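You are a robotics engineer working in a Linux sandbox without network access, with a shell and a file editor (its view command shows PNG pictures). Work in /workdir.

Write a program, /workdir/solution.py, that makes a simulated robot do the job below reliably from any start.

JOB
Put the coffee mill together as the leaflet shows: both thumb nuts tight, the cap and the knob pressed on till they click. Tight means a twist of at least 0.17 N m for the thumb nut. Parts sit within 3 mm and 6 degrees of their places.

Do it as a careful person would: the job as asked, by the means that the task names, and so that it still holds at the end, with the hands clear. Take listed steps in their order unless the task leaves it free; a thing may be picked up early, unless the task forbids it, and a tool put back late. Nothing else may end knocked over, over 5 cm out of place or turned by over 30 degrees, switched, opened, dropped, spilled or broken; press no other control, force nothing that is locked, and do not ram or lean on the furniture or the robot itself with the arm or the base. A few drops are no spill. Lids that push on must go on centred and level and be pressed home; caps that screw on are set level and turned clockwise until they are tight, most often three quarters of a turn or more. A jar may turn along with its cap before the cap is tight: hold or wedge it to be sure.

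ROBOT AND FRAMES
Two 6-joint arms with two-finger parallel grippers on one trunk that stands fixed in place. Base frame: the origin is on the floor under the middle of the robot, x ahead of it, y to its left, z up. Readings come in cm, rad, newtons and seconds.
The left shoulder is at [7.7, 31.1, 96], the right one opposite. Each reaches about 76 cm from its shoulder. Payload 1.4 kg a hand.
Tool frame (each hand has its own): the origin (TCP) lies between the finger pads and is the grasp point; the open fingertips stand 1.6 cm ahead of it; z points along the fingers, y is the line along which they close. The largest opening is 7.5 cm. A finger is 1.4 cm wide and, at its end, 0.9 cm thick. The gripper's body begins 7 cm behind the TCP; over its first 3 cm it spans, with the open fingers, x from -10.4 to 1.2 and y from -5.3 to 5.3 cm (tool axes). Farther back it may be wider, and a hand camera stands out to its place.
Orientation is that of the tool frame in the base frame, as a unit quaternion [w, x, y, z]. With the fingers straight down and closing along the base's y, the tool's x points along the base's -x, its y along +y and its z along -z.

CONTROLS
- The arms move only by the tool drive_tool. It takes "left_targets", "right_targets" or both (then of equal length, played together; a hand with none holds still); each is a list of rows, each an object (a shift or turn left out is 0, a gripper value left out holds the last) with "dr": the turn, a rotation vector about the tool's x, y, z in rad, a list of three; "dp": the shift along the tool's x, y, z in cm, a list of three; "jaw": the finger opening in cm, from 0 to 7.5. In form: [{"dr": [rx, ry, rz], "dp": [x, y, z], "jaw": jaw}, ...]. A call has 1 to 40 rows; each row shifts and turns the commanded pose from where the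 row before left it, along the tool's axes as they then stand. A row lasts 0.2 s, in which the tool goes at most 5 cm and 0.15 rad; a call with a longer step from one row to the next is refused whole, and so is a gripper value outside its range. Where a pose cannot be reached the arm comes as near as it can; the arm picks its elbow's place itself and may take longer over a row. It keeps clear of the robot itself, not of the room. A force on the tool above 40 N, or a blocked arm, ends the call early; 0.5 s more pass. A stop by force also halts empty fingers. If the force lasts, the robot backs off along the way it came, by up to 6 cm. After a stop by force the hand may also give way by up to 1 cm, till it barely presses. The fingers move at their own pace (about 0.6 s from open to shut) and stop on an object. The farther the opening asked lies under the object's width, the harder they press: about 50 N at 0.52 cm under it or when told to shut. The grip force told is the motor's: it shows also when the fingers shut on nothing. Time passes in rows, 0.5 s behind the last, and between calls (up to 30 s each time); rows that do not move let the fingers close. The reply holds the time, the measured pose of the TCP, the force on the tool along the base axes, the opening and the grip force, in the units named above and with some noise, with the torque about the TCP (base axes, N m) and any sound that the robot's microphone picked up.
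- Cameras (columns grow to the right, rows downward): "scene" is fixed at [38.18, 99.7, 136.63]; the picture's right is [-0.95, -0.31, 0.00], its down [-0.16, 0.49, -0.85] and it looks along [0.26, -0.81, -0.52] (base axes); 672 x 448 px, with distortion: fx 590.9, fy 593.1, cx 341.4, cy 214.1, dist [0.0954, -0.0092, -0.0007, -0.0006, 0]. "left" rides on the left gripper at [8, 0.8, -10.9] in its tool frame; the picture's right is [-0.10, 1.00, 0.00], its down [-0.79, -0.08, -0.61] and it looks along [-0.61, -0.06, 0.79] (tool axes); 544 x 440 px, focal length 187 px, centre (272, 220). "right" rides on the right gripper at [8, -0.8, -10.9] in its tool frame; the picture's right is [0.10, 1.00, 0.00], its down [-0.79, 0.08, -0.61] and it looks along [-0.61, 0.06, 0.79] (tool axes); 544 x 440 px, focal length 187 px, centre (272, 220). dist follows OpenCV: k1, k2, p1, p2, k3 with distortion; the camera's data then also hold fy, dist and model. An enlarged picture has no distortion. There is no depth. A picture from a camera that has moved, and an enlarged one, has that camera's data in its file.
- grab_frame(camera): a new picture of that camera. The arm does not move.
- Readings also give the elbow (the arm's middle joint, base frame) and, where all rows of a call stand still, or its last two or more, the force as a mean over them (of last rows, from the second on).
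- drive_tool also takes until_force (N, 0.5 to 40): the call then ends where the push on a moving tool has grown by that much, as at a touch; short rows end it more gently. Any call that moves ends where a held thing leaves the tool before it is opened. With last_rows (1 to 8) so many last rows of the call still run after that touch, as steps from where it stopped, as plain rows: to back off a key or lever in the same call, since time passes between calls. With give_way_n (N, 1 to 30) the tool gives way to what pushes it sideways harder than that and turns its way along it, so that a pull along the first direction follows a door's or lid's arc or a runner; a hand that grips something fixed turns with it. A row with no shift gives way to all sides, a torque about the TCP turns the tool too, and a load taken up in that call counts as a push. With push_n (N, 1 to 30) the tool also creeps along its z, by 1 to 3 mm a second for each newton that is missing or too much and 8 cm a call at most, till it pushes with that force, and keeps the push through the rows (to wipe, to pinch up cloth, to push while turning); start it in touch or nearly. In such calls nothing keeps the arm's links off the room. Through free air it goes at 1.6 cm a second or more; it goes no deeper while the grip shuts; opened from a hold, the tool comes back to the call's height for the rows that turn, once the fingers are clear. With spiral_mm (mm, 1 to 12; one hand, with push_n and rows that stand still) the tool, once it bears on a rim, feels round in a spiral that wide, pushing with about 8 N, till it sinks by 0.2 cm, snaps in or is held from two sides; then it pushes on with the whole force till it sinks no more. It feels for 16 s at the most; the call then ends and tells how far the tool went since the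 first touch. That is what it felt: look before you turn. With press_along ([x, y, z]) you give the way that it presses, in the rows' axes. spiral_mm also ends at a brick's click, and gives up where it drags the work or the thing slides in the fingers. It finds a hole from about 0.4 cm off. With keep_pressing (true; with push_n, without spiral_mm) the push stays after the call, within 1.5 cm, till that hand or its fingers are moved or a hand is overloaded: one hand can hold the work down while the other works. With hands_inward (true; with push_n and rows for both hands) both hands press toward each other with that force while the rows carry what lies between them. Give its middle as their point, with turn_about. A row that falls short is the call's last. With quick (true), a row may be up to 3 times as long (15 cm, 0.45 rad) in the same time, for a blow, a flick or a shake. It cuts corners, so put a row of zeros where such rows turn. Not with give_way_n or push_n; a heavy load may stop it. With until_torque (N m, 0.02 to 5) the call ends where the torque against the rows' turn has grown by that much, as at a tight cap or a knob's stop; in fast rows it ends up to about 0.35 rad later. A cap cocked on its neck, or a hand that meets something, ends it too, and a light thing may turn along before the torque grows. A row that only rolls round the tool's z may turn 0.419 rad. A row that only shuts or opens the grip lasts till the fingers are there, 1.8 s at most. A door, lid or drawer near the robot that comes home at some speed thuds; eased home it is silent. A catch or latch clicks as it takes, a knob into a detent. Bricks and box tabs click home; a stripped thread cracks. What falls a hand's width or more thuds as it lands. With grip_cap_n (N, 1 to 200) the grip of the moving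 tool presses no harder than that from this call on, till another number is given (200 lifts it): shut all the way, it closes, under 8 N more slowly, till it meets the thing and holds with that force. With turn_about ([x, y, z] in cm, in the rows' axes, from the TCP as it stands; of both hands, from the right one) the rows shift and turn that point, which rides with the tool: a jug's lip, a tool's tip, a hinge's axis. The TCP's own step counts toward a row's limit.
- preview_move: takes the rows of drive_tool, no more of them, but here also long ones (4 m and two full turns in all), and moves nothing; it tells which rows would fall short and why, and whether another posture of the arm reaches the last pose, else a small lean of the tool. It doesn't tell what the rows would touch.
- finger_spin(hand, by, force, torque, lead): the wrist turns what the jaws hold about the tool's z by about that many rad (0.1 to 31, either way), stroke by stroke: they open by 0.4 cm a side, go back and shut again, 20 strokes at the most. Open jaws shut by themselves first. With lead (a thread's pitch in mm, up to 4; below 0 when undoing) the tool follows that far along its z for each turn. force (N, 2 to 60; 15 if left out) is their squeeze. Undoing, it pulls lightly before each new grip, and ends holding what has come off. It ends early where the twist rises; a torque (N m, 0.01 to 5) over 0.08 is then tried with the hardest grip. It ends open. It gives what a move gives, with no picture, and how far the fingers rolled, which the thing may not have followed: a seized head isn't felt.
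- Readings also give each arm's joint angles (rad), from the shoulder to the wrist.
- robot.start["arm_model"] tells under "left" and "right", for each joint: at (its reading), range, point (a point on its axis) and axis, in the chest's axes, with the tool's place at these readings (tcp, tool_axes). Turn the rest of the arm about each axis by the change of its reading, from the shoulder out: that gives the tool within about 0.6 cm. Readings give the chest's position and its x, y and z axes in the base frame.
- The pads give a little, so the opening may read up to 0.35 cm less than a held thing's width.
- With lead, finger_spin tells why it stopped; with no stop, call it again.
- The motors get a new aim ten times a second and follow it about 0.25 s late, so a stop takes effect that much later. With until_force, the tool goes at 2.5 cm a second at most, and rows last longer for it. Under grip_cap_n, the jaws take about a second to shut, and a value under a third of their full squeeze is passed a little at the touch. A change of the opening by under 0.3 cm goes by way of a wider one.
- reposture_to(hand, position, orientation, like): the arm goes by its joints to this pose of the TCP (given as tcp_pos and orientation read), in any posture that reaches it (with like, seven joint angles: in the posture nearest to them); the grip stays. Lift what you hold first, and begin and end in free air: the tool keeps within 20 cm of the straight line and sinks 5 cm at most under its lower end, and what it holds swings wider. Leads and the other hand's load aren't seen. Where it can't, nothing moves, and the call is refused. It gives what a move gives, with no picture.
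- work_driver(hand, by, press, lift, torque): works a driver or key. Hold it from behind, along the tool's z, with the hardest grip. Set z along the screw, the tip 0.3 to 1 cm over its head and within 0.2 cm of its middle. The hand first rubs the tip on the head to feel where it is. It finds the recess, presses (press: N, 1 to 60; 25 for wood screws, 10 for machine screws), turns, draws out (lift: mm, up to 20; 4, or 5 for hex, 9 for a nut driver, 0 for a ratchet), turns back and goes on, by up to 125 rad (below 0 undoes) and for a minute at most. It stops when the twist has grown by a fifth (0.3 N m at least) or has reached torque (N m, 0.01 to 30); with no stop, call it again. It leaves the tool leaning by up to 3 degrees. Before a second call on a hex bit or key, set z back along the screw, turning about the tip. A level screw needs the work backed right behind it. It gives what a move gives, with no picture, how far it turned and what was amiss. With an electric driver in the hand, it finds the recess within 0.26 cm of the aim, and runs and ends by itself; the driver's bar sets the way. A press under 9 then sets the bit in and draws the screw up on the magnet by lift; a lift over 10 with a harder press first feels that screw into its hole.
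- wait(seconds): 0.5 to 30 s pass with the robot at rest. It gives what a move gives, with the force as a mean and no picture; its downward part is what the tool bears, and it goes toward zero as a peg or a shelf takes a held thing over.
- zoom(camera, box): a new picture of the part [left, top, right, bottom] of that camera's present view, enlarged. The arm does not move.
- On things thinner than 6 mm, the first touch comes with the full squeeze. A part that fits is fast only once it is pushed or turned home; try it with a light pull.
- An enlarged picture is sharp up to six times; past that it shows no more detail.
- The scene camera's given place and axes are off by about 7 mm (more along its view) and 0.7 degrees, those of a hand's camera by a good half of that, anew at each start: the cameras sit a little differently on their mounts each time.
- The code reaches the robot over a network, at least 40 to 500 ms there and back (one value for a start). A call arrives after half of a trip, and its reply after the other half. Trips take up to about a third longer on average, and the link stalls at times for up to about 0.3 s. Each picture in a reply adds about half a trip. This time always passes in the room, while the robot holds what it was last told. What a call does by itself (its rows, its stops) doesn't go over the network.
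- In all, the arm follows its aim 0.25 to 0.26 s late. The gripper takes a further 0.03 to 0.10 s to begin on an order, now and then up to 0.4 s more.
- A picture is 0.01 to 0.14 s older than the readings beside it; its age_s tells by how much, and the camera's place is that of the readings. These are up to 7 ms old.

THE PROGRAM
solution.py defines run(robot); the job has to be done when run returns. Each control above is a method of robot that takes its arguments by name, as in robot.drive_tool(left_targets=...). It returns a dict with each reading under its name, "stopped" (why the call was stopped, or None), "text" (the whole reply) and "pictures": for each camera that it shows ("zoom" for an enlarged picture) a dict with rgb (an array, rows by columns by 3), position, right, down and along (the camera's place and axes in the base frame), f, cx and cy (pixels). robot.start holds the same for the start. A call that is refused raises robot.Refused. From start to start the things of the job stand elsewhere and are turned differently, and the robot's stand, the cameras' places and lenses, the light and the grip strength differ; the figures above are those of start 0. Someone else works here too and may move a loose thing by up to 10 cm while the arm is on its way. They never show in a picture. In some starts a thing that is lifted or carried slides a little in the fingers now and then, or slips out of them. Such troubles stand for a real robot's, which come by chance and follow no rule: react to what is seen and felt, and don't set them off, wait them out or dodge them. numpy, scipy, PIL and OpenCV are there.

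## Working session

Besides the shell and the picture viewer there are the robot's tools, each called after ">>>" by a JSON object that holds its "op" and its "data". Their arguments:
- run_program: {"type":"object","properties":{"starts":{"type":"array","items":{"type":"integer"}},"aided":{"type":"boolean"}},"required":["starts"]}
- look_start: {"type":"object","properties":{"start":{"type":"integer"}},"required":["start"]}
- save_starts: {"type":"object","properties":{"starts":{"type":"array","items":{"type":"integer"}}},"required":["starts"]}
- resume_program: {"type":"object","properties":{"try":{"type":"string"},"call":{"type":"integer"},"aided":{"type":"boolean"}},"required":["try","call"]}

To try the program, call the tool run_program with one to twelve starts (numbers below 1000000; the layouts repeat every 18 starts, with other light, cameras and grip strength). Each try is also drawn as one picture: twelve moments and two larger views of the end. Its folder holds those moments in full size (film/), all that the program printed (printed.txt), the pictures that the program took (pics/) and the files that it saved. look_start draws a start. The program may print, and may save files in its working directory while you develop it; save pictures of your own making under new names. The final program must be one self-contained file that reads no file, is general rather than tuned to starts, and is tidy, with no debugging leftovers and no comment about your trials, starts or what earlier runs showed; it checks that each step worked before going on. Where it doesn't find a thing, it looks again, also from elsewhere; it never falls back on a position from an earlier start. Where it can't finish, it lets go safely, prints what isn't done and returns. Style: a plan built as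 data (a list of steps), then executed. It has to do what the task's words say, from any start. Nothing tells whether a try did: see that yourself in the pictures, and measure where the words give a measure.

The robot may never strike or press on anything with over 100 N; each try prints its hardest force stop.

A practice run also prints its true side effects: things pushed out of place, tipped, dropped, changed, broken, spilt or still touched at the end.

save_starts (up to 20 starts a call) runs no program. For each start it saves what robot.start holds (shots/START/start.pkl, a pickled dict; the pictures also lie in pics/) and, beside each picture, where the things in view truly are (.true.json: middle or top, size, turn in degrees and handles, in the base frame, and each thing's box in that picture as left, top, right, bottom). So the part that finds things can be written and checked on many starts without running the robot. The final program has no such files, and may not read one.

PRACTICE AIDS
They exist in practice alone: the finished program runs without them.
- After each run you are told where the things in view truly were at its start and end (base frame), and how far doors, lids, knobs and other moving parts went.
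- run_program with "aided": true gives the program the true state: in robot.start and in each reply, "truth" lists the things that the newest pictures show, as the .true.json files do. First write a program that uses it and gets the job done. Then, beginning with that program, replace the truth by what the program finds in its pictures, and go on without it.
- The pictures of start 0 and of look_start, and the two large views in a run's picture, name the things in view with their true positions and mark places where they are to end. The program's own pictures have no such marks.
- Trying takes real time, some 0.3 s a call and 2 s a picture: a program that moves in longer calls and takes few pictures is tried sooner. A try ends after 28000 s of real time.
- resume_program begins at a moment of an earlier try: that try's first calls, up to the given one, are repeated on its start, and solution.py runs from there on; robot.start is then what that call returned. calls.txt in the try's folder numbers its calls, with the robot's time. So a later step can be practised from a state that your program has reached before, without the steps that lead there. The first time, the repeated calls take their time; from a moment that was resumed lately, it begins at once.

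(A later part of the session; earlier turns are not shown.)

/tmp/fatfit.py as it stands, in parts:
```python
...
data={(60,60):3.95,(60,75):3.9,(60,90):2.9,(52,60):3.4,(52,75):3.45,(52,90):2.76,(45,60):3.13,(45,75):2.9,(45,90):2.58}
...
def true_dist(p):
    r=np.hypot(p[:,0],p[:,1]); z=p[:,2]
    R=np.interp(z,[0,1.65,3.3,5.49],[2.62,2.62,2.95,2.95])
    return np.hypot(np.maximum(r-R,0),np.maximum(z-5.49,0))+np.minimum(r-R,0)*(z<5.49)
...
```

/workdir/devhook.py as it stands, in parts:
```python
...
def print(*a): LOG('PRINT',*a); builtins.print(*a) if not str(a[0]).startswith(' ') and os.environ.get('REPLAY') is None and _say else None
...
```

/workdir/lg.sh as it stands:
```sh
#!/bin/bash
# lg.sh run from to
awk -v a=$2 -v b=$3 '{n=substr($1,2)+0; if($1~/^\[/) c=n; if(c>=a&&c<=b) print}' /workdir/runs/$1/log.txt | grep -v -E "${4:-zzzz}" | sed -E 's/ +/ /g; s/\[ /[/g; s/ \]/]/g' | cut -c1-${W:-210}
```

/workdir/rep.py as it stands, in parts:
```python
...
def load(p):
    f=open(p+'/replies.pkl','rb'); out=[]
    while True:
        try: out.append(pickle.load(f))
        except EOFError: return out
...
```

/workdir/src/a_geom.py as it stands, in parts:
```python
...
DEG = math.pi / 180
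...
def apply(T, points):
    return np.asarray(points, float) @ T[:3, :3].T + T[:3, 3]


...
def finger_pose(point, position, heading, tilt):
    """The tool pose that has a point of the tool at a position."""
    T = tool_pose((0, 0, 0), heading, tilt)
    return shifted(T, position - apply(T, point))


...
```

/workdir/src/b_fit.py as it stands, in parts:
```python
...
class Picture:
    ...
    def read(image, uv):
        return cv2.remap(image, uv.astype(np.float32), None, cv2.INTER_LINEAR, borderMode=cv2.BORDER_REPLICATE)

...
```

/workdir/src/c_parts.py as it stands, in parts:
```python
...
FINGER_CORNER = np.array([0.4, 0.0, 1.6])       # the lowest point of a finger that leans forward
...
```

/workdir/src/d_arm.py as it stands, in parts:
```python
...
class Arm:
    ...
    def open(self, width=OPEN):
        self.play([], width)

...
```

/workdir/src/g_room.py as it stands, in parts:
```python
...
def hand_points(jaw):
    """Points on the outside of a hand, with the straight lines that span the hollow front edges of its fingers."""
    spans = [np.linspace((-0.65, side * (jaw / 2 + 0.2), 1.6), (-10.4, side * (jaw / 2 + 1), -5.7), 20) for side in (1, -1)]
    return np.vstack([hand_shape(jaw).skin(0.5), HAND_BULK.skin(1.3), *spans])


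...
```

```bash
cd /workdir; export OMP_NUM_THREADS=1; cat > /tmp/fat2.py <<'E'
exec(open('/tmp/fatfit.py').read().split('res=[]')[0])
for k,v in data.items():
    T=finger_pose(FINGER_CORNER,np.array([-6,0,10.6-9.45]),k[1]*DEG,k[0]*DEG); L=hand_points(v); P=apply(T,L); d=true_dist(P); i=d.argmin(); print(k,v,'room',d.min().round(2),L[i],P[i])
E
python /tmp/fat2.py; grep EXP runs/026_start25/log.txt | cut -c1-230
```

```text
(60, 60) 3.95 room 0.99 [-1.68 -2.26  0.83] [-3.86 -0.81  3.33]
(60, 75) 3.9 room 0.75 [-1.76 -2.44  0.34] [-3.64 -0.64  3.65]
(60, 90) 2.9 room 0.9 [-3.04 -2.22 -1.26] [-3.78 -0.76  5.56]
(52, 60) 3.4 room 0.89 [-3.22 -2.11 -0.32] [-3.82 -0.44  5.18]
(52, 75) 3.45 room 0.72 [-3.01 -2.46 -1.06] [-3.62 -0.63  5.47]
(52, 90) 2.76 room 0.91 [-3.   -2.21 -1.59] [-3.79 -0.42  5.79]
(45, 60) 3.13 room 0.69 [-3.73 -2.02 -0.71] [-3.61  0.11  5.7 ]
(45, 75) 2.9 room 0.8 [-3.01 -2.19 -1.06] [-3.75 -0.05  5.44]
(45, 90) 2.58 room 0.91 [-2.46 -2.16 -1.82] [-3.84 -0.4   5.59]
[362 588s] EXP open tilt 60 rel 60 corner [-0.06 -0.02 10.68] 3.24:-0.00 3.61:0.02 3.94:0.02 4.34:0.18 4.62:0.36 [-0.06  0.36  0.05] [ 0.15  0.13 -0.5 ]
[378 608s] EXP open tilt 60 rel 75 corner [ 0.02  0.03 10.63] 3.23:-0.03 3.64:-0.02 3.91:0.04 4.32:0.19 4.65:0.30 [-0.06  0.3   0.  ] [0.05 1.39 0.3 ]
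[389 622s] EXP open tilt 60 rel 90 corner [-0.02  0.08 10.71] 3.27:0.11 3.59:0.28 [0.03 0.28 0.01] [-0.53  0.09  0.1 ]
[396 630s] EXP open tilt 60 rel 105 corner [ 0.06  0.21 11.39] 3.20:0.18 3.54:0.36 [ 0.06  0.36 -0.07] [-6.34  4.07  5.8 ]
[405 643s] EXP open tilt 52 rel 60 corner [ 0.   -0.02 10.6 ] 3.28:0.08 3.58:0.13 3.97:0.30 [-0.15  0.3  -0.08] [-0.86 -0.25  0.7 ]
[414 655s] EXP open tilt 52 rel 75 corner [-0.06 -0.03 10.6 ] 3.28:0.02 3.57:0.01 3.96:0.28 [-0.04  0.28  0.  ] [0.44 0.23 0.3 ]
[426 669s] EXP open tilt 52 rel 90 corner [ 0.01  0.02 10.61] 3.28:0.26 [0.04 0.26 0.04] [ 0.58  0.64 -0.4 ]
[433 677s] EXP open tilt 52 rel 105 corner [ 0.04  0.25 11.42] 3.19:0.16 3.55:0.33 [ 0.01  0.33 -0.02] [-8.93  5.56  8.1 ]
[447 695s] EXP open tilt 45 rel 60 corner [ 0.01 -0.05 10.62] 3.23:0.09 3.60:0.29 [-0.06  0.29  0.02] [-1.25  0.35  1.2 ]
[461 712s] EXP open tilt 45 rel 75 corner [ 0.04 -0.01 10.55] 3.23:0.21 3.59:0.30 [-0.02  0.3   0.01] [-2.82  0.69  1.9 ]
[472 724s] EXP open tilt 45 rel 90 corner [-0.04  0.14 10.56] 3.20:0.17 3.58:0.37 [0.1  0.37 0.05] [-1.74  1.48  0.  ]
[479 733s] EXP open tilt 45 rel 105 corner [ 0.03  0.29 11.4 ] 3.20:0.15 3.54:0.34 [0.   0.34 0.01] [-7.54  5.67  7.2 ]
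[487 743s] EXP down tilt 60 65 [-0.01  0.03 10.37] [ 0.4 -0.1  1.2] [-0.19  0.61  0.42 -0.48  0.35  0.4 ]
[488 744s] EXP down tilt 60 65 [-0.01  0.06 10.27] [-0.1  0.1  0.5] [-0.16  0.67  0.44 -0.47  0.35  0.4 ]
[489 745s] EXP down tilt 60 65 [-0.06  0.06 10.16] [-0.2 -0.2  0.4] [-0.18  0.77  0.3  -0.31  0.3   0.28]
[490 746s] EXP down tilt 60 65 [-0.06  0.06 10.12] [0.9 0.6 2.1] [-0.18  0.92  0.26 -0.21  0.3   0.39]
[491 748s] EXP down tilt 60 65 [ 0.04  0.08 10.1 ] [-0.9  0.4  1. ] [-0.13  0.91  0.3   0.21  0.37  0.28]
[492 749s] EXP down tilt 60 65 [ 0.07  0.06 10.1 ] [-0.3 -0.7  1.2] [-0.13  1.05  0.32  0.33  0.36  0.17]
[493 750s] EXP down tilt 60 65 [ 0.11  0.06 10.09] [0.4 0.5 1.7] [-0.13  1.15  0.29  0.6   0.37  0.16]
[494 751s] EXP down tilt 60 65 [ 0.19 -0.09 10.07] [-1.4  0.3  2. ] [-0.23  1.13  0.31  1.12  0.32  0.16]
[495 752s] EXP down tilt 60 65 [ 0.28  0.02 10.08] [-0.6 -0.5  1.3] [-0.13  1.24  0.29  1.4   0.37  0.16]
[497 752s] EXP final [ 0.3  -0.04 10.14]
[505 762s] EXP down tilt 45 65 [-0.09  0.09 10.49] [0.2 0.1 0.1] [ 0.09  0.79 -0.2   0.03  0.15 -0.28]
[506 763s] EXP down tilt 45 65 [-0.11  0.1  10.3 ] [-0.6  1.  -0.1] [ 0.11  0.75 -0.18  0.05  0.26 -0.17]
[507 764s] EXP down tilt 45 65 [-0.12  0.07 10.27] [-0.2  0.8  0.5] [ 0.06  0.91 -0.16  0.05  0.17 -0.29]
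[508 766s] EXP down tilt 45 65 [-0.1   0.16 10.27] [ 0.9 -0.1  1. ] [ 0.16  1.09 -0.17  0.04  0.25 -0.28]
[509 767s] EXP down tilt 45 65 [-0.09  0.13 10.27] [-0.9  0.   2. ] [ 0.14  1.25 -0.14  0.07  0.25 -0.28]
[510 768s] EXP down tilt 45 65 [-0.11  0.08 10.23] [-0.5  1.4  0.5] [ 0.05  1.4  -0.13  0.07  0.05 -0.28]
[511 769s] EXP down tilt 45 65 [-0.11  0.13 10.17] [-1.3  1.2  1.9] [ 0.08  1.53 -0.12  0.05  0.04 -0.28]
[512 770s] EXP down tilt 45 65 [-0.1   0.1  10.17] [-2.4  1.9  3.1] [ 0.06  1.71 -0.11  0.07  0.01 -0.27]
[513 771s] EXP down tilt 45 65 [-0.07  0.18 10.14] [-2.6  2.   3.9] [ 0.16  1.87 -0.15  0.17  0.14 -0.28]
[515 771s] EXP final [-0.06  0.15 10.21]
[521 780s] EXP reposture 1.1000000000000227 [ 0.05  0.01 -0.   -0.01 -0.02  0.  ] clock: 780.1
[523 782s] EXP reposture 1.099999999999909 [-0.04  0.01 -0.05  0.01  0.02 -0.01] clock: 782.3
[525 785s] EXP reposture 1.2000000000000455 [ 0.08  0.02  0.03 -0.04  0.09  0.01] clock: 784.6
```

```bash
cd /workdir; grep -n "PRINT\|STEP\|stroke" runs/025_start42/log.txt | sed -n 8,40p | cut -c1-160; python - <<'E'
import pickle,numpy as np
s=pickle.load(open('/workdir/shots/0/start.pkl','rb'))
print(np.array(s['arm_model']['left']['range']).round(2))
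E
```

```text
415:[319 431s] === STEP fit thumb nut
465:[358 482s] === STEP tighten thumb nut
466:[358 482s] stroke left 59.999999999999986 -15.691509784194583 -79.69150978419458
610:[464 785s] PRINT tighten thumb nut: the fingers came off the thumb nut
616:[468 789s] === STEP tighten thumb nut
617:[468 789s] stroke left 59.999999999999986 -15.69524377630131 -79.69524377630131
631:[479 811s] PRINT tighten thumb nut: the fingers came off the thumb nut
637:[483 815s] === STEP tighten thumb nut
638:[483 815s] stroke left 59.999999999999986 -15.692071981795328 -79.69207198179532
695:[530 900s] === STEP fit thumb nut
773:[596 986s] === STEP tighten thumb nut
774:[596 986s] stroke right 45.0 83.57855109373119 -10.421448906268804
838:[640 1168s] PRINT tighten thumb nut: the fingers came off the thumb nut
844:[644 1173s] === STEP tighten thumb nut
845:[644 1173s] stroke right 45.0 83.52264484219494 -10.477355157805055
848:[646 1178s] PRINT tighten thumb nut: the right camera does not make out the mill and the trays
854:[650 1187s] === STEP tighten thumb nut
855:[650 1187s] stroke right 45.0 83.52264484219494 -10.477355157805055
858:[652 1190s] PRINT tighten thumb nut: the right camera does not make out the mill and the trays
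864:[656 1198s] === STEP tighten thumb nut
865:[656 1198s] stroke right 45.0 83.52264484219494 -10.477355157805055
868:[658 1202s] PRINT tighten thumb nut: the right camera does not make out the mill and the trays
874:[662 1210s] === STEP tighten thumb nut
875:[662 1210s] stroke right 45.0 83.52264484219494 -10.477355157805055
878:[664 1214s] PRINT tighten thumb nut: the right camera does not make out the mill and the trays
885:[669 1227s] PRINT Not done: tighten thumb nut, fit hopper cover, fit setting ring, fit crank, press_on spindle cap, press_on crank knob
[[-2.58  3.02]
 [-1.54  2.06]
 [ 0.    0.  ]
 [ 0.03  3.05]
 [-1.54  1.54]
 [ 0.03  3.11]
 [-2.06  2.06]]
```

```bash
cd /workdir; W=190 ./lg.sh 025_start42 625 648 "zzzz"
```

```text
[625 1102s] play right 12 at [52.83 0.35 86.21] lag [0.11 0.86 0.76 0.06 -0.45 0.5] sag [-0.03 -0.1 -0.04 -0.03 -0.1 -0.03] F [-3.8 -3.4 1.4] jaw 2.19
[625 1102s] run 0.13 2.19 [-3.8 -3.4 1.4] [-0.1 -0.06 -0.]
[626 1107s] play right 12 at [53.47 -0.21 86.48] lag [-0.51 0.96 -0.18 0.12 -1.26 -0.66] sag [-0.03 -0.1 -0.04 -0.03 -0.1 -0.03] F [-2.1 -0.8 -0.2] jaw 3.17
[627 1112s] play right 12 at [52.82 0.33 86.24] lag [0.11 1.03 0.52 0.31 -0.46 0.69] sag [-0.03 -0.1 -0.04 -0.03 -0.1 -0.03] F [-2.5 -2. 0.6] jaw 2.18
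[627 1112s] run 0.06 2.18 [-2.5 -2. 0.6] [-0.11 -0.09 0.05]
[628 1117s] play right 12 at [53.58 -0.08 86.55] lag [-0.41 0.84 -0.03 0.5 -0.63 -0.54] sag [-0.03 -0.1 -0.04 -0.03 -0.1 -0.03] F [-0.9 -0.1 -0.4] jaw 3.19
[629 1122s] play right 12 at [52.83 0.36 86.26] lag [0.06 1.09 0.43 0.47 -0.61 0.63] sag [-0.03 -0.1 -0.04 -0.03 -0.1 -0.03] F [0.1 -1.9 0.3] jaw 2.18
[629 1122s] run 0.05 2.18 [0.1 -1.9 0.3] [-0.1 -0.06 0.09]
[630 1127s] play right 12 at [53.58 -0.06 86.57] lag [-0.46 0.78 0.26 0.13 -0.74 -0.43] sag [-0.03 -0.1 -0.04 -0.03 -0.1 -0.03] F [-0.8 -1.1 -0.5] jaw 3.22
[631 1132s] play right 12 at [52.87 0.37 86.32] lag [0.12 0.93 1.03 -0.25 -0.45 0.51] sag [-0.03 -0.1 -0.04 -0.03 -0.1 -0.03] F [0.1 -0.2 0.5] jaw 2.2
[631 1132s] run 0.02 2.2 [0.1 -0.2 0.5] [-0.06 -0.04 0.17]
[632 1137s] play right 12 at [53.51 -0.06 86.47] lag [-0.52 0.88 -0.1 0.52 -0.94 -1.11] sag [-0.03 -0.1 -0.04 -0.03 -0.1 -0.03] F [-2.8 -1.4 -0.6] jaw 3.18
[633 1143s] play right 12 at [52.86 0.36 86.26] lag [0.08 1.07 0.57 0.4 -0.61 0.8] sag [-0.03 -0.1 -0.04 -0.03 -0.1 -0.03] F [-0.4 -2. 0.6] jaw 2.18
[633 1143s] run 0.06 2.18 [-0.4 -2. 0.6] [-0.06 -0.06 0.14]
[634 1147s] play right 12 at [53.42 -0.05 86.47] lag [-0.59 1.19 -0.68 0.85 -0.91 -0.72] sag [-0.03 -0.1 -0.04 -0.03 -0.1 -0.03] F [-4.3 -1.3 0.3] jaw 3.14
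[635 1152s] play right 12 at [52.87 0.39 86.35] lag [0.02 0.82 1.34 -0.66 -0.92 0.12] sag [-0.03 -0.1 -0.04 -0.03 -0.1 -0.03] F [-1.4 -2.8 0.5] jaw 2.19
[635 1152s] run 0.07 2.19 [-1.4 -2.8 0.5] [-0.05 -0.04 0.25]
[636 1157s] play right 12 at [53.44 0. 86.5] lag [-0.62 0.99 -0.13 0.43 -0.93 -1.05] sag [-0.03 -0.1 -0.04 -0.03 -0.1 -0.03] F [-1.3 -0.1 0.7] jaw 3.17
[637 1163s] play right 12 at [52.83 0.41 86.26] lag [0.01 0.96 0.9 -0.09 -0.74 0.4] sag [-0.03 -0.1 -0.04 -0.03 -0.1 -0.03] F [-2.6 -4.1 2.3] jaw 2.18
[637 1163s] run 0.05 2.18 [-2.6 -4.1 2.3] [-0.09 -0.01 0.17]
[639 1163s] learn right surprise [-0.09 -0.16 0.03] [-0.12 0.14 -0.9] rest 0.0 {'mill': 0.48, 'thumb nut': 0.64}
[639 1163s] gauge 0.29055661400548766 0.640437290780719
[640 1168s] play right 12 at [56.59 0.56 86.88] lag [-0.53 0.11 0.5 8.11 -4.39 -3.13] sag [-0.03 -0.1 -0.04 -0.03 -0.1 -0.03] F [8.5 6.1 -4.1] jaw 3.11
[640 1168s] PRINT tighten thumb nut: the fingers came off the thumb nut
[641 1169s] play right 0 at [56.63 0.32 86.9] lag [-0.23 0.01 0.87 7.3 -4.04 -2.33] sag [-0.03 -0.1 -0.04 -0.03 -0.1 -0.03] F [6.7 4.3 -3.7] jaw 3.81
[642 1170s] play right 3 at [56.98 0.11 87.12] lag [-0.96 -2.6 1.62 3.17 -1.46 -1.97] sag [-0.03 -0.1 -0.04 -0.03 -0.1 -0.03] F [8.8 7.6 -6.1] jaw 3.9
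[643 1172s] play right 2 at [56.82 -0.76 87.28] lag [-1.34 -3.82 0.28 4.57 -2.16 -2.16] sag [-0.03 -0.1 -0.04 -0.03 -0.1 -0.03] F [8.5 6.7 -7.4] jaw 3.9
[644 1173s] play right 0 at [57.83 -1.52 87.6] lag [-0.57 -3.78 0.78 5.13 -3.43 -1.75] sag [-0.04 -0.13 -0.07 0. -0.12 -0.05] F [8.4 5.2 -6.2] jaw 7.41
[644 1173s] STATE thumb nut 644
[644 1173s] === STEP tighten thumb nut
[644 1173s] stroke right 45.0 83.52264484219494 -10.477355157805055
[644 1173s] route right [[50.0, -2.0, 91.0]] cpu 0.8
[645 1178s] play right 7 at [50.18 -2.88 87.26] lag [0.06 -4.72 0.46 0.36 -1.94 0.34] sag [-0.04 -0.13 -0.07 0. -0.12 -0.05] F [9. 4.5 -11.1] jaw 3.57
[646 1178s] PRINT tighten thumb nut: the right camera does not make out the mill and the trays
[647 1184s] play right 0 at [50.12 -3.28 87.32] lag [0.13 -4.29 0.16 -0.13 -2.86 -0.06] sag [-0.05 -0.16 -0.08 -0.02 -0.14 -0.06] F [6.5 2.7 -8.8] jaw 4.29
[648 1185s] play right 3 at [49.87 -3.47 87.2] lag [-0.12 -3.34 1.39 2.33 -1.31 -0.25] sag [-0.05 -0.16 -0.08 -0.02 -0.14 -0.06] F [9.5 5. -8.7] jaw 4.29
```

```bash
cd /workdir; ls runs | tr '\n' ' '; echo; grep -l "left the tool\|thud" runs/*/log.txt | wc -l; for f in runs/0{18,19,20,21,22,23,24,25}_*/log.txt; do grep -n -B3 "slipped out of the\|thud" $f | grep -E "play|slipped out|thud|route" | sed -E 's/lag \[[^]]*\]//; s/sag \[[^]]*\]//; s/ +/ /g' | cut -c1-200 | sed "s|^|$(basename $(dirname $f)) |"; done | head -70
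```

```text
002_start0 003_start0 004_start0 004_start5 005_start0 006_start0 006_start1 006_start12 006_start15 006_start2 006_start4 006_start6 006_start9 007_start0 007_start1 007_start2 008_start0 008_start1 009_start14 009_start17 009_start3 009_start6 010_start14 010_start3 011_start0 012_start14 012_start3 013_start14 013_start3 014_start14 014_start3 015_start3 016_start3 017_start3 018_start1 018_start12 018_start6 019_start1 019_start12 019_start6 019_start9 020_start12 021_start0 021_start10 021_start12 021_start15 021_start5 021_start6 022_start19 022_start22 022_start26 022_start31 023_start19 024_start19 024_start31 024_start38 024_start39 024_start41 024_start42 024_start43 024_start45 024_start46 024_start47 024_start48 024_start53 025_start24 025_start25 025_start31 025_start32 025_start42 025_start43 025_start54 025_start55 025_start56 025_start58 025_start63 025_start70 026_start25 
12
022_start19 1162-[883 1263s] play right 1 at [54.43 5.83 96.77] F [-0.3 0.7 1.1] jaw 2.64
022_start19 1163-[884 1264s] play right 1 at [54.37 5.8 96.97] F [1.6 2.8 0.4] jaw 2.64
022_start19 1164:[885 1265s] TEXT ['heard: pop, crash, thud, thud, thud, thud', 'stops so far: 1, the hardest at 40 N', 'stopped in row 1 (right hand): the force on the tool passed its limit at 40 N (the readings
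022_start19 1171:[889 1267s] TEXT ['heard: thud, thud, thud, thud', 'stops so far: 1, the hardest at 40 N'] None
022_start31 421-[324 446s] play left 15 at [ 29.89 42.11 100.25] F [-0.1 -1.4 -1.7] jaw 7.48
022_start31 422-[324 446s] route right [[45.0, 9.0, 105.0], [50.0, 14.0, 101.0]] cpu 0.5
022_start31 424:[325 449s] PRINT fit hopper: the part slipped out of the right hand
022_start31 427-[326 450s] route right [[45.0, 9.0, 105.0], [50.0, 14.0, 101.0]] cpu 0.5
022_start31 428:[327 454s] PRINT fit hopper: the part slipped out of the right hand
022_start31 431-[328 455s] route right [[50.0, 14.0, 101.0]] cpu 0.3
022_start31 432:[329 456s] PRINT fit hopper: the part slipped out of the right hand
022_start31 435-[330 457s] route right [[50.0, 14.0, 101.0]] cpu 0.3
022_start31 436:[331 458s] PRINT fit hopper: the part slipped out of the right hand
022_start31 439-[332 459s] route right [[50.0, 14.0, 101.0]] cpu 0.3
022_start31 440:[333 460s] PRINT fit hopper: the part slipped out of the right hand
024_start42 851-[673 991s] play left 9 at [56.23 12.26 85.27] F [-14.1 7.4 8.5] jaw 3.09
024_start42 853:[674 992s] PRINT tighten thumb nut: the part slipped out of the left hand
025_start24 467-[363 502s] play right 23 at [ 30.07 -41.98 99.91] F [-0.6 0.8 -1.1] jaw 7.47
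025_start24 468-[363 502s] route left [[57.0, 16.0, 92.0], [58.0, 13.0, 89.0]] cpu 0.5
025_start24 470:[364 505s] PRINT fit thumb nut: the part slipped out of the left hand
025_start43 994-[779 1316s] play left 3 at [ 43.77 -17.69 78.78] F [-0.7 0.1 -1.9] jaw 2.07
025_start43 996-[780 1316s] route left [[55.0, 10.0, 102.0], [55.0, 10.0, 98.0]] cpu 1.1
025_start43 997:[781 1322s] TEXT ['heard: thud', 'stopped in row 14 (left hand): the held thing left the tool; the commanded pose is now the measured one'] stopped in row 14 (left hand): the held thing left the t
025_start43 998:[781 1322s] PRINT fit crank: the part slipped out of the left hand
```

```bash
cd /workdir; W=170 ./lg.sh 025_start43 776 790 "learn" | sed -E 's/sag \[[^]]*\]//' | head -24; echo; W=170 ./lg.sh 025_start24 356 368 "learn"| sed -E 's/sag \[[^]]*\]//' | head -24; echo; grep -n "PRINT" runs/025_start58/log.txt | cut -c1-150
```

```text
[776 1312s] play left 1 at [43.29 -17.78 76.77] lag [0.14 0.43 0.15 -1.12 0.27 0.26]  F [-0.9 -0.3 1.4] jaw 4.69
[777 1313s] play left 1 at [43.63 -17.9 76.99] lag [-0.04 0.39 0.16 -0.84 0.28 0.2]  F [-1.4 0.4 0.7] jaw 4.69
[777 1313s] settle True 4 [-0.11 -0. -0.06 0.16 0.29 -0.44]
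[778 1315s] play left 0 at [43.68 -17.87 77.] lag [-0.01 0.4 0.19 -0.87 0.28 0.2]  F [-0.7 0. -0.4] jaw 2.07
[779 1316s] play left 3 at [43.77 -17.69 78.78] lag [0.11 -0.89 -0.7 0.6 0.37 0.19]  F [-0.7 0.1 -1.9] jaw 2.07
[780 1316s] inspect 0.722254136860363 inhand [0.07 0. -0.12 3.5 0.64 -17.73]
[780 1316s] route left [[55.0, 10.0, 102.0], [55.0, 10.0, 98.0]] cpu 1.1
[781 1322s] TEXT ['heard: thud', 'stopped in row 14 (left hand): the held thing left the tool; the commanded pose is now the measured one'] stopped in row 14 (left hand):
[781 1322s] PRINT fit crank: the part slipped out of the left hand
[782 1323s] play left 1 at [52.71 3.62 96.68] lag [-0.2 0.5 -0.91 0.1 0.02 -0.06]  F [2.3 0. 0.9] jaw 0.01
[783 1324s] play left 1 at [52.32 3.22 96.68] lag [-0.2 0.71 -0.92 -0.01 0.02 -0.07]  F [0.4 -1.1 0.3] jaw 3.4
[784 1325s] play left 3 at [51.79 4.05 98.01] lag [-0.71 -0.11 -0.67 0.26 -0.72 -0.44]  F [0.6 0.4 -0.5] jaw 3.4
[785 1326s] play left 2 at [50.96 5.74 100.88] lag [-0.73 0.48 -1.76 0.86 -0.88 -0.67]  F [-0.4 -0.3 -0.7] jaw 3.4
[786 1327s] play left 0 at [51. 5.75 101.07] lag [-0.69 0.56 -1.58 0.83 -0.86 -0.65]  F [-1.1 0.3 -1.3] jaw 7.49
[786 1327s] STATE crank 786
[786 1327s] === STEP fit crank
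[786 1327s] route left [[39.0, 32.0, 100.0]] cpu 0.5
[787 1332s] play left 14 at [38.12 32. 99.96] lag [-0.72 0.79 -0.1 0.35 0.14 -0.04]  F [1.6 -0.4 0.9] jaw 7.49
[789 1332s] find crank None cpu 6.9
[789 1332s] route right [[38.0, -25.0, 100.0]] cpu 0.3
[790 1342s] play right 9 at [38.6 -24.95 99.48] lag [0.28 -0.27 -0.06 -0.43 0.12 0.09]  F [-0.2 -0.3 0.2] jaw 7.48

[356 488s] examine thumb nut 0.66 [63.25 38.38 74.52] 15.0 hue [0.21 -0.7]
[357 490s] play left 3 at [61.23 37.57 77.96] lag [-0.34 0.79 -0.57 -0.38 -0.46 -0.46]  F [-1.7 0.1 1.3] jaw 5.09
[358 492s] play left 4 at [62.29 37.78 76.41] lag [-0.32 0.56 -0.22 0.24 -0.07 -0.29]  F [-2.8 0. 0.3] jaw 4.99
[359 493s] play left 1 at [62.21 38.16 76.43] lag [-0.29 0.58 -0.26 0.62 -0.19 -0.25]  F [-1.2 -0.9 0.9] jaw 4.99
[359 493s] settle True 1 [-0.04 -0.06 -0.07 0.1 -0.17 -0.]
[360 494s] play left 0 at [62.21 38.14 76.43] lag [-0.27 0.59 -0.26 0.61 -0.08 -0.25]  F [-1.4 -1.1 -0.1] jaw 2.23
[361 495s] play left 3 at [62.09 38.03 77.86] lag [0.06 -1.52 0.63 -0.5 -0.09 -0.21]  F [-0.8 0.3 -0.8] jaw 2.23
[362 495s] inspect 0.7943497358715074 inhand [0.2 0. -0.06 0.93 -0.59 -0.24]
[362 495s] route right [[30.0, -42.0, 100.0]] cpu 0.3
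[363 502s] play right 23 at [30.07 -41.98 99.91] lag [-0.41 0.54 -0.57 0.48 -0.44 -0.54]  F [-0.6 0.8 -1.1] jaw 7.47
[363 502s] route left [[57.0, 16.0, 92.0], [58.0, 13.0, 89.0]] cpu 0.5
[364 505s] TEXT ['stopped in row 10 (left hand): the held thing left the tool; the commanded pose is now the measured one'] stopped in row 10 (left hand): the held thing 
[364 505s] PRINT fit thumb nut: the part slipped out of the left hand
[365 506s] play left 1 at [60.33 28.26 84.85] lag [0. -0. 0.03 -0.09 -0. 0.12]  F [1.1 0.4 0.] jaw 0.0
[366 508s] play left 1 at [60.33 28.24 84.85] lag [-0. -0.02 0.04 -0.08 -0. -0.02]  F [0.5 0. 0.] jaw 3.51
[367 509s] play left 3 at [59.03 28.72 85.29] lag [-0.12 -1.06 0.18 0.67 -0.53 -0.51]  F [1.6 0. -0.5] jaw 3.51
[368 510s] play left 2 at [56.99 29.38 87.44] lag [-0.25 -0.78 -0.34 1.14 -0.86 -0.6]  F [2.1 0.2 -0.6] jaw 3.51

541:[416 674s] PRINT tighten thumb nut: the fingers came off the thumb nut
575:[438 750s] PRINT tighten thumb nut: the fingers came off the thumb nut
613:[466 814s] PRINT tighten thumb nut: the fingers came off the thumb nut
660:[504 882s] PRINT tighten thumb nut: the fingers came off the thumb nut
782:[603 1018s] PRINT fit thumb nut: the thumb nut is not to be seen in its place
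840:[644 1086s] PRINT fit thumb nut: the thumb nut is nowhere to be seen
896:[685 1137s] PRINT fit thumb nut: the thumb nut is nowhere to be seen
952:[726 1187s] PRINT fit thumb nut: the thumb nut is nowhere to be seen
1008:[767 1235s] PRINT fit thumb nut: the thumb nut is nowhere to be seen
1013:[769 1244s] PRINT Not done: fit thumb nut, tighten thumb nut, fit hopper cover, fit setting ring, fit crank, press_on spindle cap, press_on crank
```

```bash
cd /workdir; W=190 ./lg.sh 025_start58 560 604 "learn" | sed -E 's/sag \[[^]]*\]//; s/lag \[[^]]*\]//' | head -70; echo; W=190 ./lg.sh 025_start24 369 385 "learn|play" | head
```

```text
[560 973s] inspect 0.7849704883204688 inhand [-0.01 0. 0.19 -0.03 -0.28 0.16]
[560 973s] route right [[30.0, -42.0, 100.0]] cpu 0.3
[561 978s] play right 17 at [29.96 -41.79 99.62]   F [-1. 1.1 -0.5] jaw 7.46
[561 978s] route left [[47.0, 7.0, 98.0], [50.0, 2.0, 92.0], [53.0, 3.0, 89.0]] cpu 2.1
[562 987s] play left 27 at [53.39 3.24 89.09]   F [-1.9 1.1 -0.5] jaw 2.26
[562 987s] route right [[38.0, -20.0, 98.0]] cpu 0.3
[563 991s] play right 11 at [38.41 -20.28 97.85]   F [0.4 0.3 0.8] jaw 7.46
[567 991s] inspect 0.805487486600391 inhand [-0.03 0.01 0.19 -0.32 0.08 -0.04]
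[570 991s] sight {'thumb nut': [0.69, 0.79, 0.73], 'mill': [0.78, 0.69, 0.78]} inhand [0.09 -0.01 0.17 -0.34 0.04 0.1] part [6.21 0.46 13.4 0.04 -0.34 104.72] guide [0. 0. 0. 0. -0. 0.]
[571 994s] play left 1 at [53.19 3.13 88.47]   F [-2.1 1.2 -0.3] jaw 2.26
[571 994s] settle False 1 [-0.25 0.2 0.04 -0.12 -0.19 0.05]
[572 995s] play left 2 at [53.42 3.03 88.14]   F [0. -0.6 -0.1] jaw 2.26
[575 995s] sight {'thumb nut': [0.63, 0.78, 0.7], 'mill': [0.79, 0.72, 0.76]} inhand [0.11 -0.01 0.17 -0.11 0.82 0.1] part [6.33 0.49 12.48 -0.76 -0.32 105.22] guide [0. 0. 0. 0. -0. 0.]
[576 997s] play left 1 at [53.36 2.89 88.09]   F [0.2 -0.3 -0.6] jaw 2.26
[576 997s] settle False 1 [-0.35 0.39 -0.54 0.65 -0.21 0.04]
[577 998s] play left 1 at [53.65 2.89 86.86]   F [-1.9 1.8 -0.8] jaw 2.26
[578 998s] play left 1 at [53.82 2.68 86.8]   F [-1.4 1.7 0.2] jaw 2.26
[579 1000s] play left 4 at [53.91 2.82 86.46]   F [2. -1.7 0.5] jaw 2.26
[580 1001s] play left 2 at [53.86 2.84 86.39]   F [3. -1.4 1.4] jaw 2.26
[580 1001s] feed 0.24 [3. -1.4 1.4]
[581 1002s] play left 1 at [54.12 2.57 86.48]   F [-0.8 0.6 0.] jaw 2.26
[582 1003s] play left 1 at [54.52 2.46 87.03]   F [-0.8 1.3 0.1] jaw 3.53
[583 1004s] play left 3 at [53.62 2.16 87.32]   F [0.5 -1.3 -0.5] jaw 3.53
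[584 1006s] play left 2 at [52.05 1.35 89.67]   F [2.3 -1.6 -1.2] jaw 3.53
[585 1007s] play left 0 at [52.07 1.33 89.89]   F [0.7 0.3 -0.5] jaw 7.49
[589 1007s] CHECK thumb nut False 1.44 0.3 [5.99 0.1 11.29 0.48 3.53 105.71]
[589 1007s] route left [[52.0, 1.0, 94.0], [32.0, 20.0, 98.0]] cpu 0.4
[590 1012s] play left 14 at [32.36 19.3 97.85]   F [-1.1 -1.1 0.6] jaw 7.49
[596 1012s] CHECK thumb nut False 1.04 0.23 [5.91 0.19 10.89 0.61 0.48 105.13]
[596 1012s] route right [[43.0, -9.0, 98.0]] cpu 0.3
[597 1018s] play right 6 at [43.29 -9.32 97.83]   F [-1.2 -1.1 0.1] jaw 7.46
[603 1018s] CHECK thumb nut False 0.22 0.17 [5.88 0.17 10.07 0.09 -1.52 105.29]
[603 1018s] PRINT fit thumb nut: the thumb nut is not to be seen in its place
[603 1018s] STATE thumb nut 603
[603 1018s] === STEP fit thumb nut
[603 1018s] route left [[33.0, 34.0, 100.0]] cpu 0.5
[604 1023s] play left 7 at [33.07 33.43 99.4]   F [-2. -0.6 -1.6] jaw 7.49

[369 511s] STATE thumb nut 369
[369 511s] === STEP fit thumb nut
[369 511s] pick thumb nut left score 1.32 tilt 50 heads [15. -69.35]
[369 511s] route left [[59.0, 44.0, 81.0]] cpu 0.3
[372 516s] examine thumb nut 0.65 [62.91 44.86 74.54] 15.0 hue [0.21 -0.6]
[376 522s] settle True 2 [0.11 0.02 -0.07 0.11 0.54 0.06]
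[379 525s] inspect 0.7857831457988214 inhand [0.56 0.02 -0.04 0.96 -0.2 -0.13]
[379 525s] route left [[57.0, 17.0, 92.0], [58.0, 13.0, 89.0]] cpu 0.5
[380 531s] route right [[35.0, 3.0, 98.0]] cpu 0.4
[385 536s] inspect 0.750569836650024 inhand [0.55 0.02 -0.04 0.54 0.54 -0.07]
```

```bash
cd /workdir; W=200 ./lg.sh 025_start70 780 850 "learn" | sed -E 's/sag \[[^]]*\]//' | head -90
```

```text
[780 1502s] sight {'spindle cap': [0.61, 0.82, 0.83], 'mill': [0.79], 'crank': [0.64, 0.58, 0.7], 'hopper cover': [0.69, 0.75], 'setting ring': [0.79, 0.69, 0.56], 'spindle': [0.73, 0.68]} inhand [-0.
[781 1505s] play right 1 at [52.25 1.33 95.88] lag [-0.11 -0.77 -1.83 0.76 -0.2 -0.35]  F [-0.1 -0.1 -0.7] jaw 1.7
[781 1505s] settle False 1 [0.03 0.09 0.45 0.36 0.1 -0.45]
[782 1506s] play right 1 at [52.22 1.45 95.55] lag [-0.17 1.18 -1.23 1.18 -0.11 -0.24]  F [0.2 0.5 0.5] jaw 1.7
[783 1507s] play right 1 at [52.22 1.38 94.89] lag [0.05 0.94 -0.41 0.46 -0.12 -0.24]  F [0.2 0.3 0.5] jaw 1.7
[784 1508s] play right 2 at [52.08 1.41 94.69] lag [-0.07 2.22 -1.16 3.19 0.06 0.14]  F [0.1 0.1 0.8] jaw 1.7
[784 1508s] feed -0.29 [0.1 0.1 0.8]
[785 1509s] play right 2 at [52.22 1.56 94.58] lag [-0.07 3.11 0.5 5.96 -0.03 0.02]  F [1.6 0.4 8.1] jaw 1.7
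[785 1509s] press 6 -0.15043232832643347 [0.15 0.16 -0.1 0.36 -0.4 -0.04] [1.6 0.4 8.1]
[786 1510s] play right 2 at [52.17 1.43 94.46] lag [-0.03 4.25 1.33 7.88 -0.14 -0.22]  F [-0.7 0.3 9.8] jaw 1.7
[786 1510s] press 9 -0.27053499765892514 [0.09 0.02 -0.22 0.05 -0.15 0.05] [-0.7 0.3 9.8]
[787 1511s] TEXT ['heard: snap'] None
[787 1511s] play right 2 at [52.04 1.43 94.27] lag [-0.01 5.34 2.12 9.85 -0.14 0.21]  F [-0.4 1.6 13.7] jaw 1.7
[787 1511s] press 12 -0.46045298860435896 [-0.05 0.02 -0.42 0.04 0.31 0.02] [-0.4 1.6 13.7]
[788 1512s] play right 1 at [52.26 1.59 94.66] lag [-0.02 0.77 -1.14 1.86 -0.11 -0.17]  F [2.4 1.9 2.8] jaw 1.7
[791 1512s] sight {'spindle cap': [0.59, 0.77, 0.83], 'mill': [0.8], 'crank': [0.71, 0.46, 0.73], 'hopper cover': [0.67, 0.8], 'setting ring': [0.69, 0.81, 0.78]} inhand [-0.08 0.01 0.05 -0.68 -0.32 -
[791 1512s] square -0.0 [0.05 0.05 -0.]
[792 1516s] play right 1 at [52.47 1.45 94.73] lag [0.1 0.4 -0.89 1. 0. -0.]  F [2.2 0.7 2.9] jaw 1.7
[793 1517s] play right 1 at [52.45 1.35 94.17] lag [-0.07 0.4 -1.93 1.62 0.02 0.11]  F [1. 0.6 1.7] jaw 2.98
[794 1518s] play right 3 at [51.41 0.75 94.35] lag [0.06 -0.78 -1.13 1.98 -0.24 0.02]  F [1. 0.8 0.5] jaw 2.98
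[795 1519s] play right 2 at [49.8 -0.18 96.53] lag [0.12 -0.23 -1.73 2.61 -0.18 0.08]  F [1.7 1.6 0.7] jaw 2.98
[796 1521s] play right 0 at [49.57 -0.36 96.36] lag [0.16 -0.26 -1.68 1.75 -0.08 0.09]  F [0.6 -0.6 -0.5] jaw 7.49
[800 1521s] CHECK spindle cap True 0.03 0.81 [0.15 -0.11 19.07 0.91 -0.8 121.45]
[800 1521s] STATE crank knob 800
[800 1521s] === STEP press_on crank knob
[800 1521s] pick crank knob right score 2.70 tilt 35 heads [0. 28.56]
[800 1521s] route right [[46.0, -2.0, 100.0], [50.0, -32.0, 83.0]] cpu 0.9
[801 1533s] play right 18 at [49.83 -31.68 81.98] lag [-0.03 -0.19 -0.81 0.47 -0.07 0.13]  F [-0.9 0.3 0.1] jaw 7.49
[803 1533s] examine crank knob 0.84 [53.63 -31.81 74.47] 0.0 hue [0.93 -0.19]
[804 1535s] play right 3 at [52.03 -31.78 78.71] lag [0.09 0.14 -1.07 0.63 0.27 0.38]  F [-1.8 -0.3 0.3] jaw 5.37
[805 1536s] play right 3 at [52.93 -31.93 77.31] lag [0.13 0.3 -0.75 0.08 0.13 0.25]  F [-1.5 0.9 0.5] jaw 5.37
[806 1537s] play right 1 at [53.22 -31.89 77.5] lag [0.1 0.24 -0.81 1.31 -0.55 0.23]  F [-0.6 0.4 0.] jaw 5.37
[807 1538s] play right 1 at [53.01 -31.78 77.35] lag [0.16 0.13 -0.44 1.06 -0.16 0.23]  F [-1.3 -0.4 0.8] jaw 5.37
[807 1538s] settle True 2 [-0.11 -0.04 0.12 -0.51 -0.22 -0.15]
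[808 1540s] play right 0 at [52.97 -31.77 77.27] lag [0.17 0.02 -0.37 0.92 -0.16 0.11]  F [-0.6 0.8 -0.1] jaw 2.64
[809 1541s] play right 3 at [53. -31.86 78.76] lag [-0.05 -1.42 -0.66 1.1 -0.16 0.11]  F [0.5 -0.3 -1.1] jaw 2.64
[810 1541s] inspect 0.8303624229235081 inhand [0.12 -0.01 0.28 -0.11 -0.21 -0.09]
[810 1541s] route right [[52.0, -6.0, 103.0], [52.0, -6.0, 99.0]] cpu 0.8
[811 1548s] play right 18 at [51.92 -6.36 97.74] lag [0.2 -0.5 -1.69 0.83 -0.43 -0.41]  F [3.2 1. 0.1] jaw 2.64
[813 1548s] inspect 0.8036306648960546 inhand [0.16 -0.01 0.26 0.1 -3.36 -0.21]
[816 1548s] sight {'crank knob': [0.79, 0.83, 0.78], 'mill': [0.74], 'crank': [0.25, 0.37, 0.05]} inhand [0.22 -0.01 0.23 0.52 -3.31 0.48] part [7.89 -0. 21.03 2.52 2.2 122.68] guide [0.1 -0.14 17.77 
[817 1553s] play right 1 at [51.73 -6.23 97.79] lag [-0.22 -0.29 -0.82 0.1 -0.52 0.09]  F [0.6 1.6 0.] jaw 2.64
[818 1554s] play right 1 at [51.82 -6.32 97.7] lag [-0.33 -0.2 -2.01 0.6 -0.25 0.09]  F [-1.6 -1.6 -1.2] jaw 2.64
[818 1554s] settle False 2 [0.29 0.03 0.55 0.56 -0.72 -0.06]
[819 1555s] play right 1 at [51.92 -6.27 96.83] lag [-0.16 -0.42 -0.9 0.7 -0.44 0.19]  F [3. 1.5 0.9] jaw 2.64
[822 1555s] sight {'crank knob': [0.8, 0.8, 0.82], 'mill': [0.77], 'crank': [0.21, 0.27, 0.19]} inhand [0.18 -0.02 0.25 -0.46 -4.5 -0.02] part [7.53 0.04 20.04 4.06 1.99 121.98] guide [0.1 -0.11 17.71
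[823 1557s] play right 1 at [51.94 -6.34 96.36] lag [-0.1 -0.63 -0.76 0.34 0.25 0.09]  F [0.4 0.6 0.2] jaw 2.64
[824 1558s] play right 1 at [52.07 -6.19 96.74] lag [-0.16 -0.83 -0.76 -0.2 0.14 0.38]  F [0.9 1.3 -1.] jaw 2.64
[825 1559s] play right 1 at [52.17 -6.21 97.22] lag [-0.13 -0.45 -1.05 0.64 0.06 -0.37]  F [1.3 1.5 0.1] jaw 2.64
[826 1560s] play right 1 at [51.84 -6.4 96.65] lag [-0.09 -0.29 -0.41 0.44 0.07 0.26]  F [2.3 0.9 -0.1] jaw 2.64
[827 1561s] play right 1 at [51.8 -6.36 96.58] lag [-0.05 0.64 -1.4 0.31 -0.04 0.23]  F [-0.7 -0.7 -0.4] jaw 2.64
[828 1562s] play right 1 at [51.95 -6.24 96.82] lag [-0.1 0.54 -1.83 0.55 -0.14 -0.36]  F [-0.8 -0.4 0.] jaw 2.64
[828 1562s] settle False 6 [0.17 0.02 0.24 0.6 0.44 0.53]
[829 1563s] play right 1 at [51.86 -6.23 96.33] lag [-0.16 1.47 -1.51 1.16 -0.25 -0.23]  F [1.4 0.1 -0.3] jaw 2.64
[830 1564s] play right 1 at [51.52 -6.31 95.6] lag [-0.04 0.5 -0.77 0.08 0.13 0.11]  F [-1.1 -0.2 0.2] jaw 2.64
[831 1565s] play right 3 at [51.93 -6.01 95.02] lag [-0.27 1.3 -1.84 0.46 -0.34 -0.44]  F [-1.8 -1. -0.7] jaw 2.64
[832 1566s] play right 2 at [51.59 -5.98 94.04] lag [-0.25 1.32 -0.96 2.07 0.06 -0.38]  F [-1. -0.2 0.4] jaw 2.64
[832 1566s] feed -0.84 [-1. -0.2 0.4]
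[833 1567s] TEXT ['heard: pop'] None
[833 1567s] play right 2 at [51.49 -5.88 93.54] lag [0.02 2.35 0.85 4.33 0.72 -0.44]  F [0.8 1. 3.5] jaw 2.64
[833 1567s] press 6 -1.120367708026404 [-0.13 0.09 -0.51 -0.23 0.55 0.15] [0.8 1. 3.5]
[834 1568s] play right 2 at [51.15 -5.89 93.14] lag [-0.33 2.6 1.31 7.25 1.37 -0.69]  F [-0.7 0.9 8.2] jaw 2.64
[834 1568s] press 9 -1.5212383591124652 [-0.5 0.08 -0.91 -0.18 0.79 0.17] [-0.7 0.9 8.2]
[835 1569s] play right 1 at [51.45 -5.63 93.67] lag [-0.11 0.5 -0.2 1.19 0.11 -0.17]  F [1.7 0. 3.1] jaw 2.64
[835 1569s] PRINT press_on crank knob: the crank knob did not click
[835 1569s] STATE crank knob 835
[835 1569s] === STEP press_on crank knob
[838 1569s] sight {'crank knob': [0.67, 0.62, 0.67], 'mill': [0.72, 0.87, 0.85], 'crank': [0.29, 0.5, 0.14]} inhand [0.16 -0.02 0.26 -3.15 -5.85 -0.87] part [7.02 -0.3 16.99 6.62 0.53 122.03] guide [0
[839 1572s] play right 1 at [51.85 -5.85 93.69] lag [0.14 0.62 -0.02 0.89 0.03 0.22]  F [1.1 -1.1 2.9] jaw 2.64
[840 1573s] play right 2 at [51.64 -5.89 93.7] lag [0.21 1.58 -1.68 4.38 0.65 -0.69]  F [-0.5 0.3 1.2] jaw 2.64
[840 1573s] feed -1.23 [-0.5 0.3 1.2]
[841 1574s] play right 2 at [51.61 -5.9 93.53] lag [-0.13 2.68 0.92 4.4 0.81 -0.54]  F [0.1 1. 5.4] jaw 2.64
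[841 1574s] press 6 -1.1510301085395107 [-0.04 -0.02 -0.18 -0.14 0.22 -0.14] [0.1 1. 5.4]
[842 1575s] play right 2 at [51.32 -5.86 93.14] lag [-0.13 2.8 1.61 7.34 0.94 -0.61]  F [0.5 0.2 8.3] jaw 2.64
[842 1575s] press 9 -1.5380517082859988 [-0.35 0.03 -0.56 0.1 0.47 0.16] [0.5 0.2 8.3]
[843 1576s] play right 1 at [51.52 -5.68 93.58] lag [-0.06 0.41 -0.1 0.79 0.18 -0.12]  F [-0.1 -0.4 2.5] jaw 2.64
[843 1576s] PRINT press_on crank knob: the crank knob did not click
[843 1576s] STATE crank knob 843
[843 1576s] === STEP press_on crank knob
[846 1576s] sight {'crank knob': [0.7, 0.65, 0.68], 'mill': [0.71, 0.83, 0.87], 'crank': [0.3, 0.45, 0.18]} inhand [0.17 -0.02 0.26 -5.07 -5.37 -1.47] part [6.93 -0.22 17. 7.28 -1.22 122.34] guide [0.
[847 1579s] play right 1 at [51.89 -5.82 93.83] lag [0.2 0.53 0.48 0.38 0.11 0.23]  F [0.7 -0.2 4.1] jaw 2.64
[848 1580s] play right 2 at [51.33 -5.76 93.82] lag [0.06 1.62 -1.35 3.77 -0.03 -0.71]  F [-0.3 -0.4 0.4] jaw 2.64
[848 1580s] feed -1.03 [-0.3 -0.4 0.4]
[849 1581s] play right 2 at [51.3 -5.76 93.73] lag [0.01 2.81 0.83 4.41 0.56 -0.44]  F [0.9 -0.5 5.9] jaw 2.64
[849 1581s] press 6 -0.8605663391810439 [-0.03 -0. -0.08 -0.11 0.05 -0.02] [0.9 -0.5 5.9]
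[850 1582s] play right 2 at [51.25 -5.83 93.55] lag [0.06 4.32 1.7 7.54 0.88 -0.64]  F [-0.3 -0.7 11.7] jaw 2.64
[850 1582s] press 9 -1.0277475903164182 [-0.07 -0.06 -0.26 0.26 -0.14 -0.08] [-0.3 -0.7 11.7]
```

```bash
cd /workdir; export OMP_NUM_THREADS=1; cat > /tmp/fat3.py <<'E'
exec(open('/tmp/fatfit.py').read().split('res=[]')[0])
def pts(levels):
    out=[]
    for (z0,f0,t0),(z1,f1,t1) in zip(levels,levels[1:]):
        u=np.linspace(0,1,14)[:,None]; v=np.linspace(0,1,16)[None]
        z=z0+(z1-z0)*u+0*v; far=f0+(f1-f0)*u; x=0.7+(far-0.7)*v; y=t0+(t1-t0)*u+0*v
        out.append(np.c_[x.ravel(),y.ravel(),z.ravel()])
    return np.vstack(out)
def rooms(f):
    r=[]
    for (tilt,rel),jaw in data.items():
        T=finger_pose(FINGER_CORNER,np.array([-6,0,10.6-9.45]),rel*DEG,tilt*DEG)
        P=np.vstack([f+[0,jaw/2,0],(f+[0,jaw/2,0])*[1,-1,1]]); r.append(true_dist(apply(T,P)).min())
    return np.array(r)
res=[]
for zm,fm,tm,fb,tb,ft,tt in itertools.product((1.0,0.5,0,-1),(-2,-2.5,-3,-3.5,-4),(0.9,1.1,1.3,1.5),(-7.5,-9,-10.4),(2.0,2.6),(-0.7,-1.5,-2.2),(0.9,1.2)):
    r=rooms(pts([(1.6,ft,tt),(zm,fm,tm),(-5.7,fb,tb)])); res.append((np.sqrt((r**2).mean()),(zm,fm,tm,fb,tb,ft,tt),r))
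res.sort(key=lambda r:r[0])
for r in res[:6]+[r for r in res if r[1][5:]==(-0.7,0.9)][:6]: print(round(r[0],2),r[1],r[2])
E
time python /tmp/fat3.py
```

```text
0.07 (0.5, -2, 1.3, -7.5, 2.6, -2.2, 0.9) [-0.07 -0.11  0.04  0.02 -0.12  0.03  0.05 -0.05  0.03]
0.07 (0, -2.5, 1.3, -9, 2.6, -2.2, 0.9) [-0.07 -0.07  0.12  0.01 -0.07  0.09  0.03 -0.01  0.09]
0.07 (0, -2.5, 1.3, -7.5, 2.6, -2.2, 0.9) [-0.07 -0.07  0.13  0.01 -0.05  0.09  0.03  0.01  0.1 ]
0.07 (0, -2, 1.5, -7.5, 2.6, -2.2, 0.9) [-0.07 -0.12 -0.02  0.02 -0.12 -0.06  0.03 -0.09 -0.03]
0.07 (0, -2, 1.3, -10.4, 2.6, -2.2, 0.9) [-0.07 -0.04  0.13  0.02 -0.03  0.09  0.07  0.02  0.1 ]
0.07 (0, -2, 1.3, -9, 2.6, -2.2, 0.9) [-0.07 -0.04  0.13  0.02 -0.04  0.09  0.08  0.02  0.11]
0.12 (1.0, -2.5, 1.1, -7.5, 2.6, -0.7, 0.9) [ 0.01 -0.19  0.09 -0.02 -0.17  0.09 -0.17 -0.02  0.1 ]
0.12 (1.0, -2, 1.1, -7.5, 2.6, -0.7, 0.9) [ 0.19 -0.1   0.09  0.17 -0.15  0.08 -0.04 -0.01  0.09]
0.12 (1.0, -2, 1.1, -9, 2.6, -0.7, 0.9) [ 0.19 -0.15  0.11  0.1  -0.16  0.07 -0.09 -0.02  0.09]
0.12 (0.5, -3, 1.1, -7.5, 2.6, -0.7, 0.9) [ 0.14 -0.12  0.19  0.03 -0.09  0.14 -0.12  0.07  0.15]
0.13 (0.5, -2.5, 1.3, -7.5, 2.6, -0.7, 0.9) [ 0.2  -0.19  0.03  0.08 -0.22  0.01 -0.12 -0.07  0.05]
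0.13 (0.5, -3, 1.1, -9, 2.6, -0.7, 0.9) [ 0.14 -0.14  0.19 -0.   -0.07  0.15 -0.17  0.07  0.16]
real	0m11.248s
user	0m10.164s
sys	0m0.227s
```

```bash
cd /workdir; for f in runs/025_*/log.txt; do sed -n '/STEP push_home/,/STEP fit spindle/p' $f | grep -E "feed|CHECK" | tr '\n' ' ' | sed -E 's/ +/ /g' | cut -c1-170; echo; done
```

```text
[83 148s] feed 0.10 [-2.1 1.4 -1.6] [88 149s] CHECK grounds cup True 0.11 0.69 [ 0.07 -5.61 1.42 -0.16 0.03 0.01] 

[81 170s] feed 0.05 [-6.8 1.2 0.7] [86 172s] CHECK grounds cup True 0.09 0.71 [ 0.01 -5.59 1.42 -0.04 -0.03 0.44] 

[79 141s] feed 0.17 [-5.7 -1. -0.2] [84 142s] CHECK grounds cup True 0.08 0.69 [ 0.05 -5.58 1.38 0.04 -0.59 0.77] 

[85 168s] feed 0.19 [-6.5 0. 1. ] [90 170s] CHECK grounds cup True 0.06 0.7 [ 0.01 -5.56 1.41 0.09 -0.19 0.26] 

[91 148s] feed 0.13 [-3.5 3. 0.2] [96 150s] CHECK grounds cup True 0.1 0.71 [ 0.07 -5.6 1.36 -0.11 0.03 0.16] 

[103 162s] feed 0.11 [-3.5 1.7 -2. ] [108 164s] CHECK grounds cup True 0.1 0.7 [ 0.03 -5.6 1.32 -0.1 0.12 0.46] 

[91 159s] feed 0.08 [-4.3 -0.6 -1.2] [96 160s] CHECK grounds cup True 0.03 0.7 [ 0.03 -5.53 1.44 -0.08 -0.62 0.34] 

[88 137s] feed 0.17 [-4.3 -0.4 -1. ] [93 138s] CHECK grounds cup True 0.06 0.71 [ 0.03 -5.56 1.41 -0.06 -0.19 0.15] 

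[84 149s] feed 0.17 [-6.7 1.5 0.6] [89 151s] CHECK grounds cup True 0.06 0.73 [ 0.05 -5.56 1.42 -0.01 -0.1 0.34] 

[86 148s] feed -0.04 [-5.4 -0.6 1.1] [91 149s] CHECK grounds cup True 0.07 0.74 [-0.06 -5.57 1.42 -0.05 0.01 -0.1 ] 

[81 152s] feed 0.16 [-6.7 -0.6 0.2] [86 153s] CHECK grounds cup True 0.07 0.7 [ 0.06 -5.57 1.4 -0.1 -0.04 0.32] 

[84 147s] feed 0.00 [-5.9 1.2 -0.8] [89 149s] CHECK grounds cup True 0.05 0.72 [-0.02 -5.55 1.32 -0.05 -0.06 0.29] 
```

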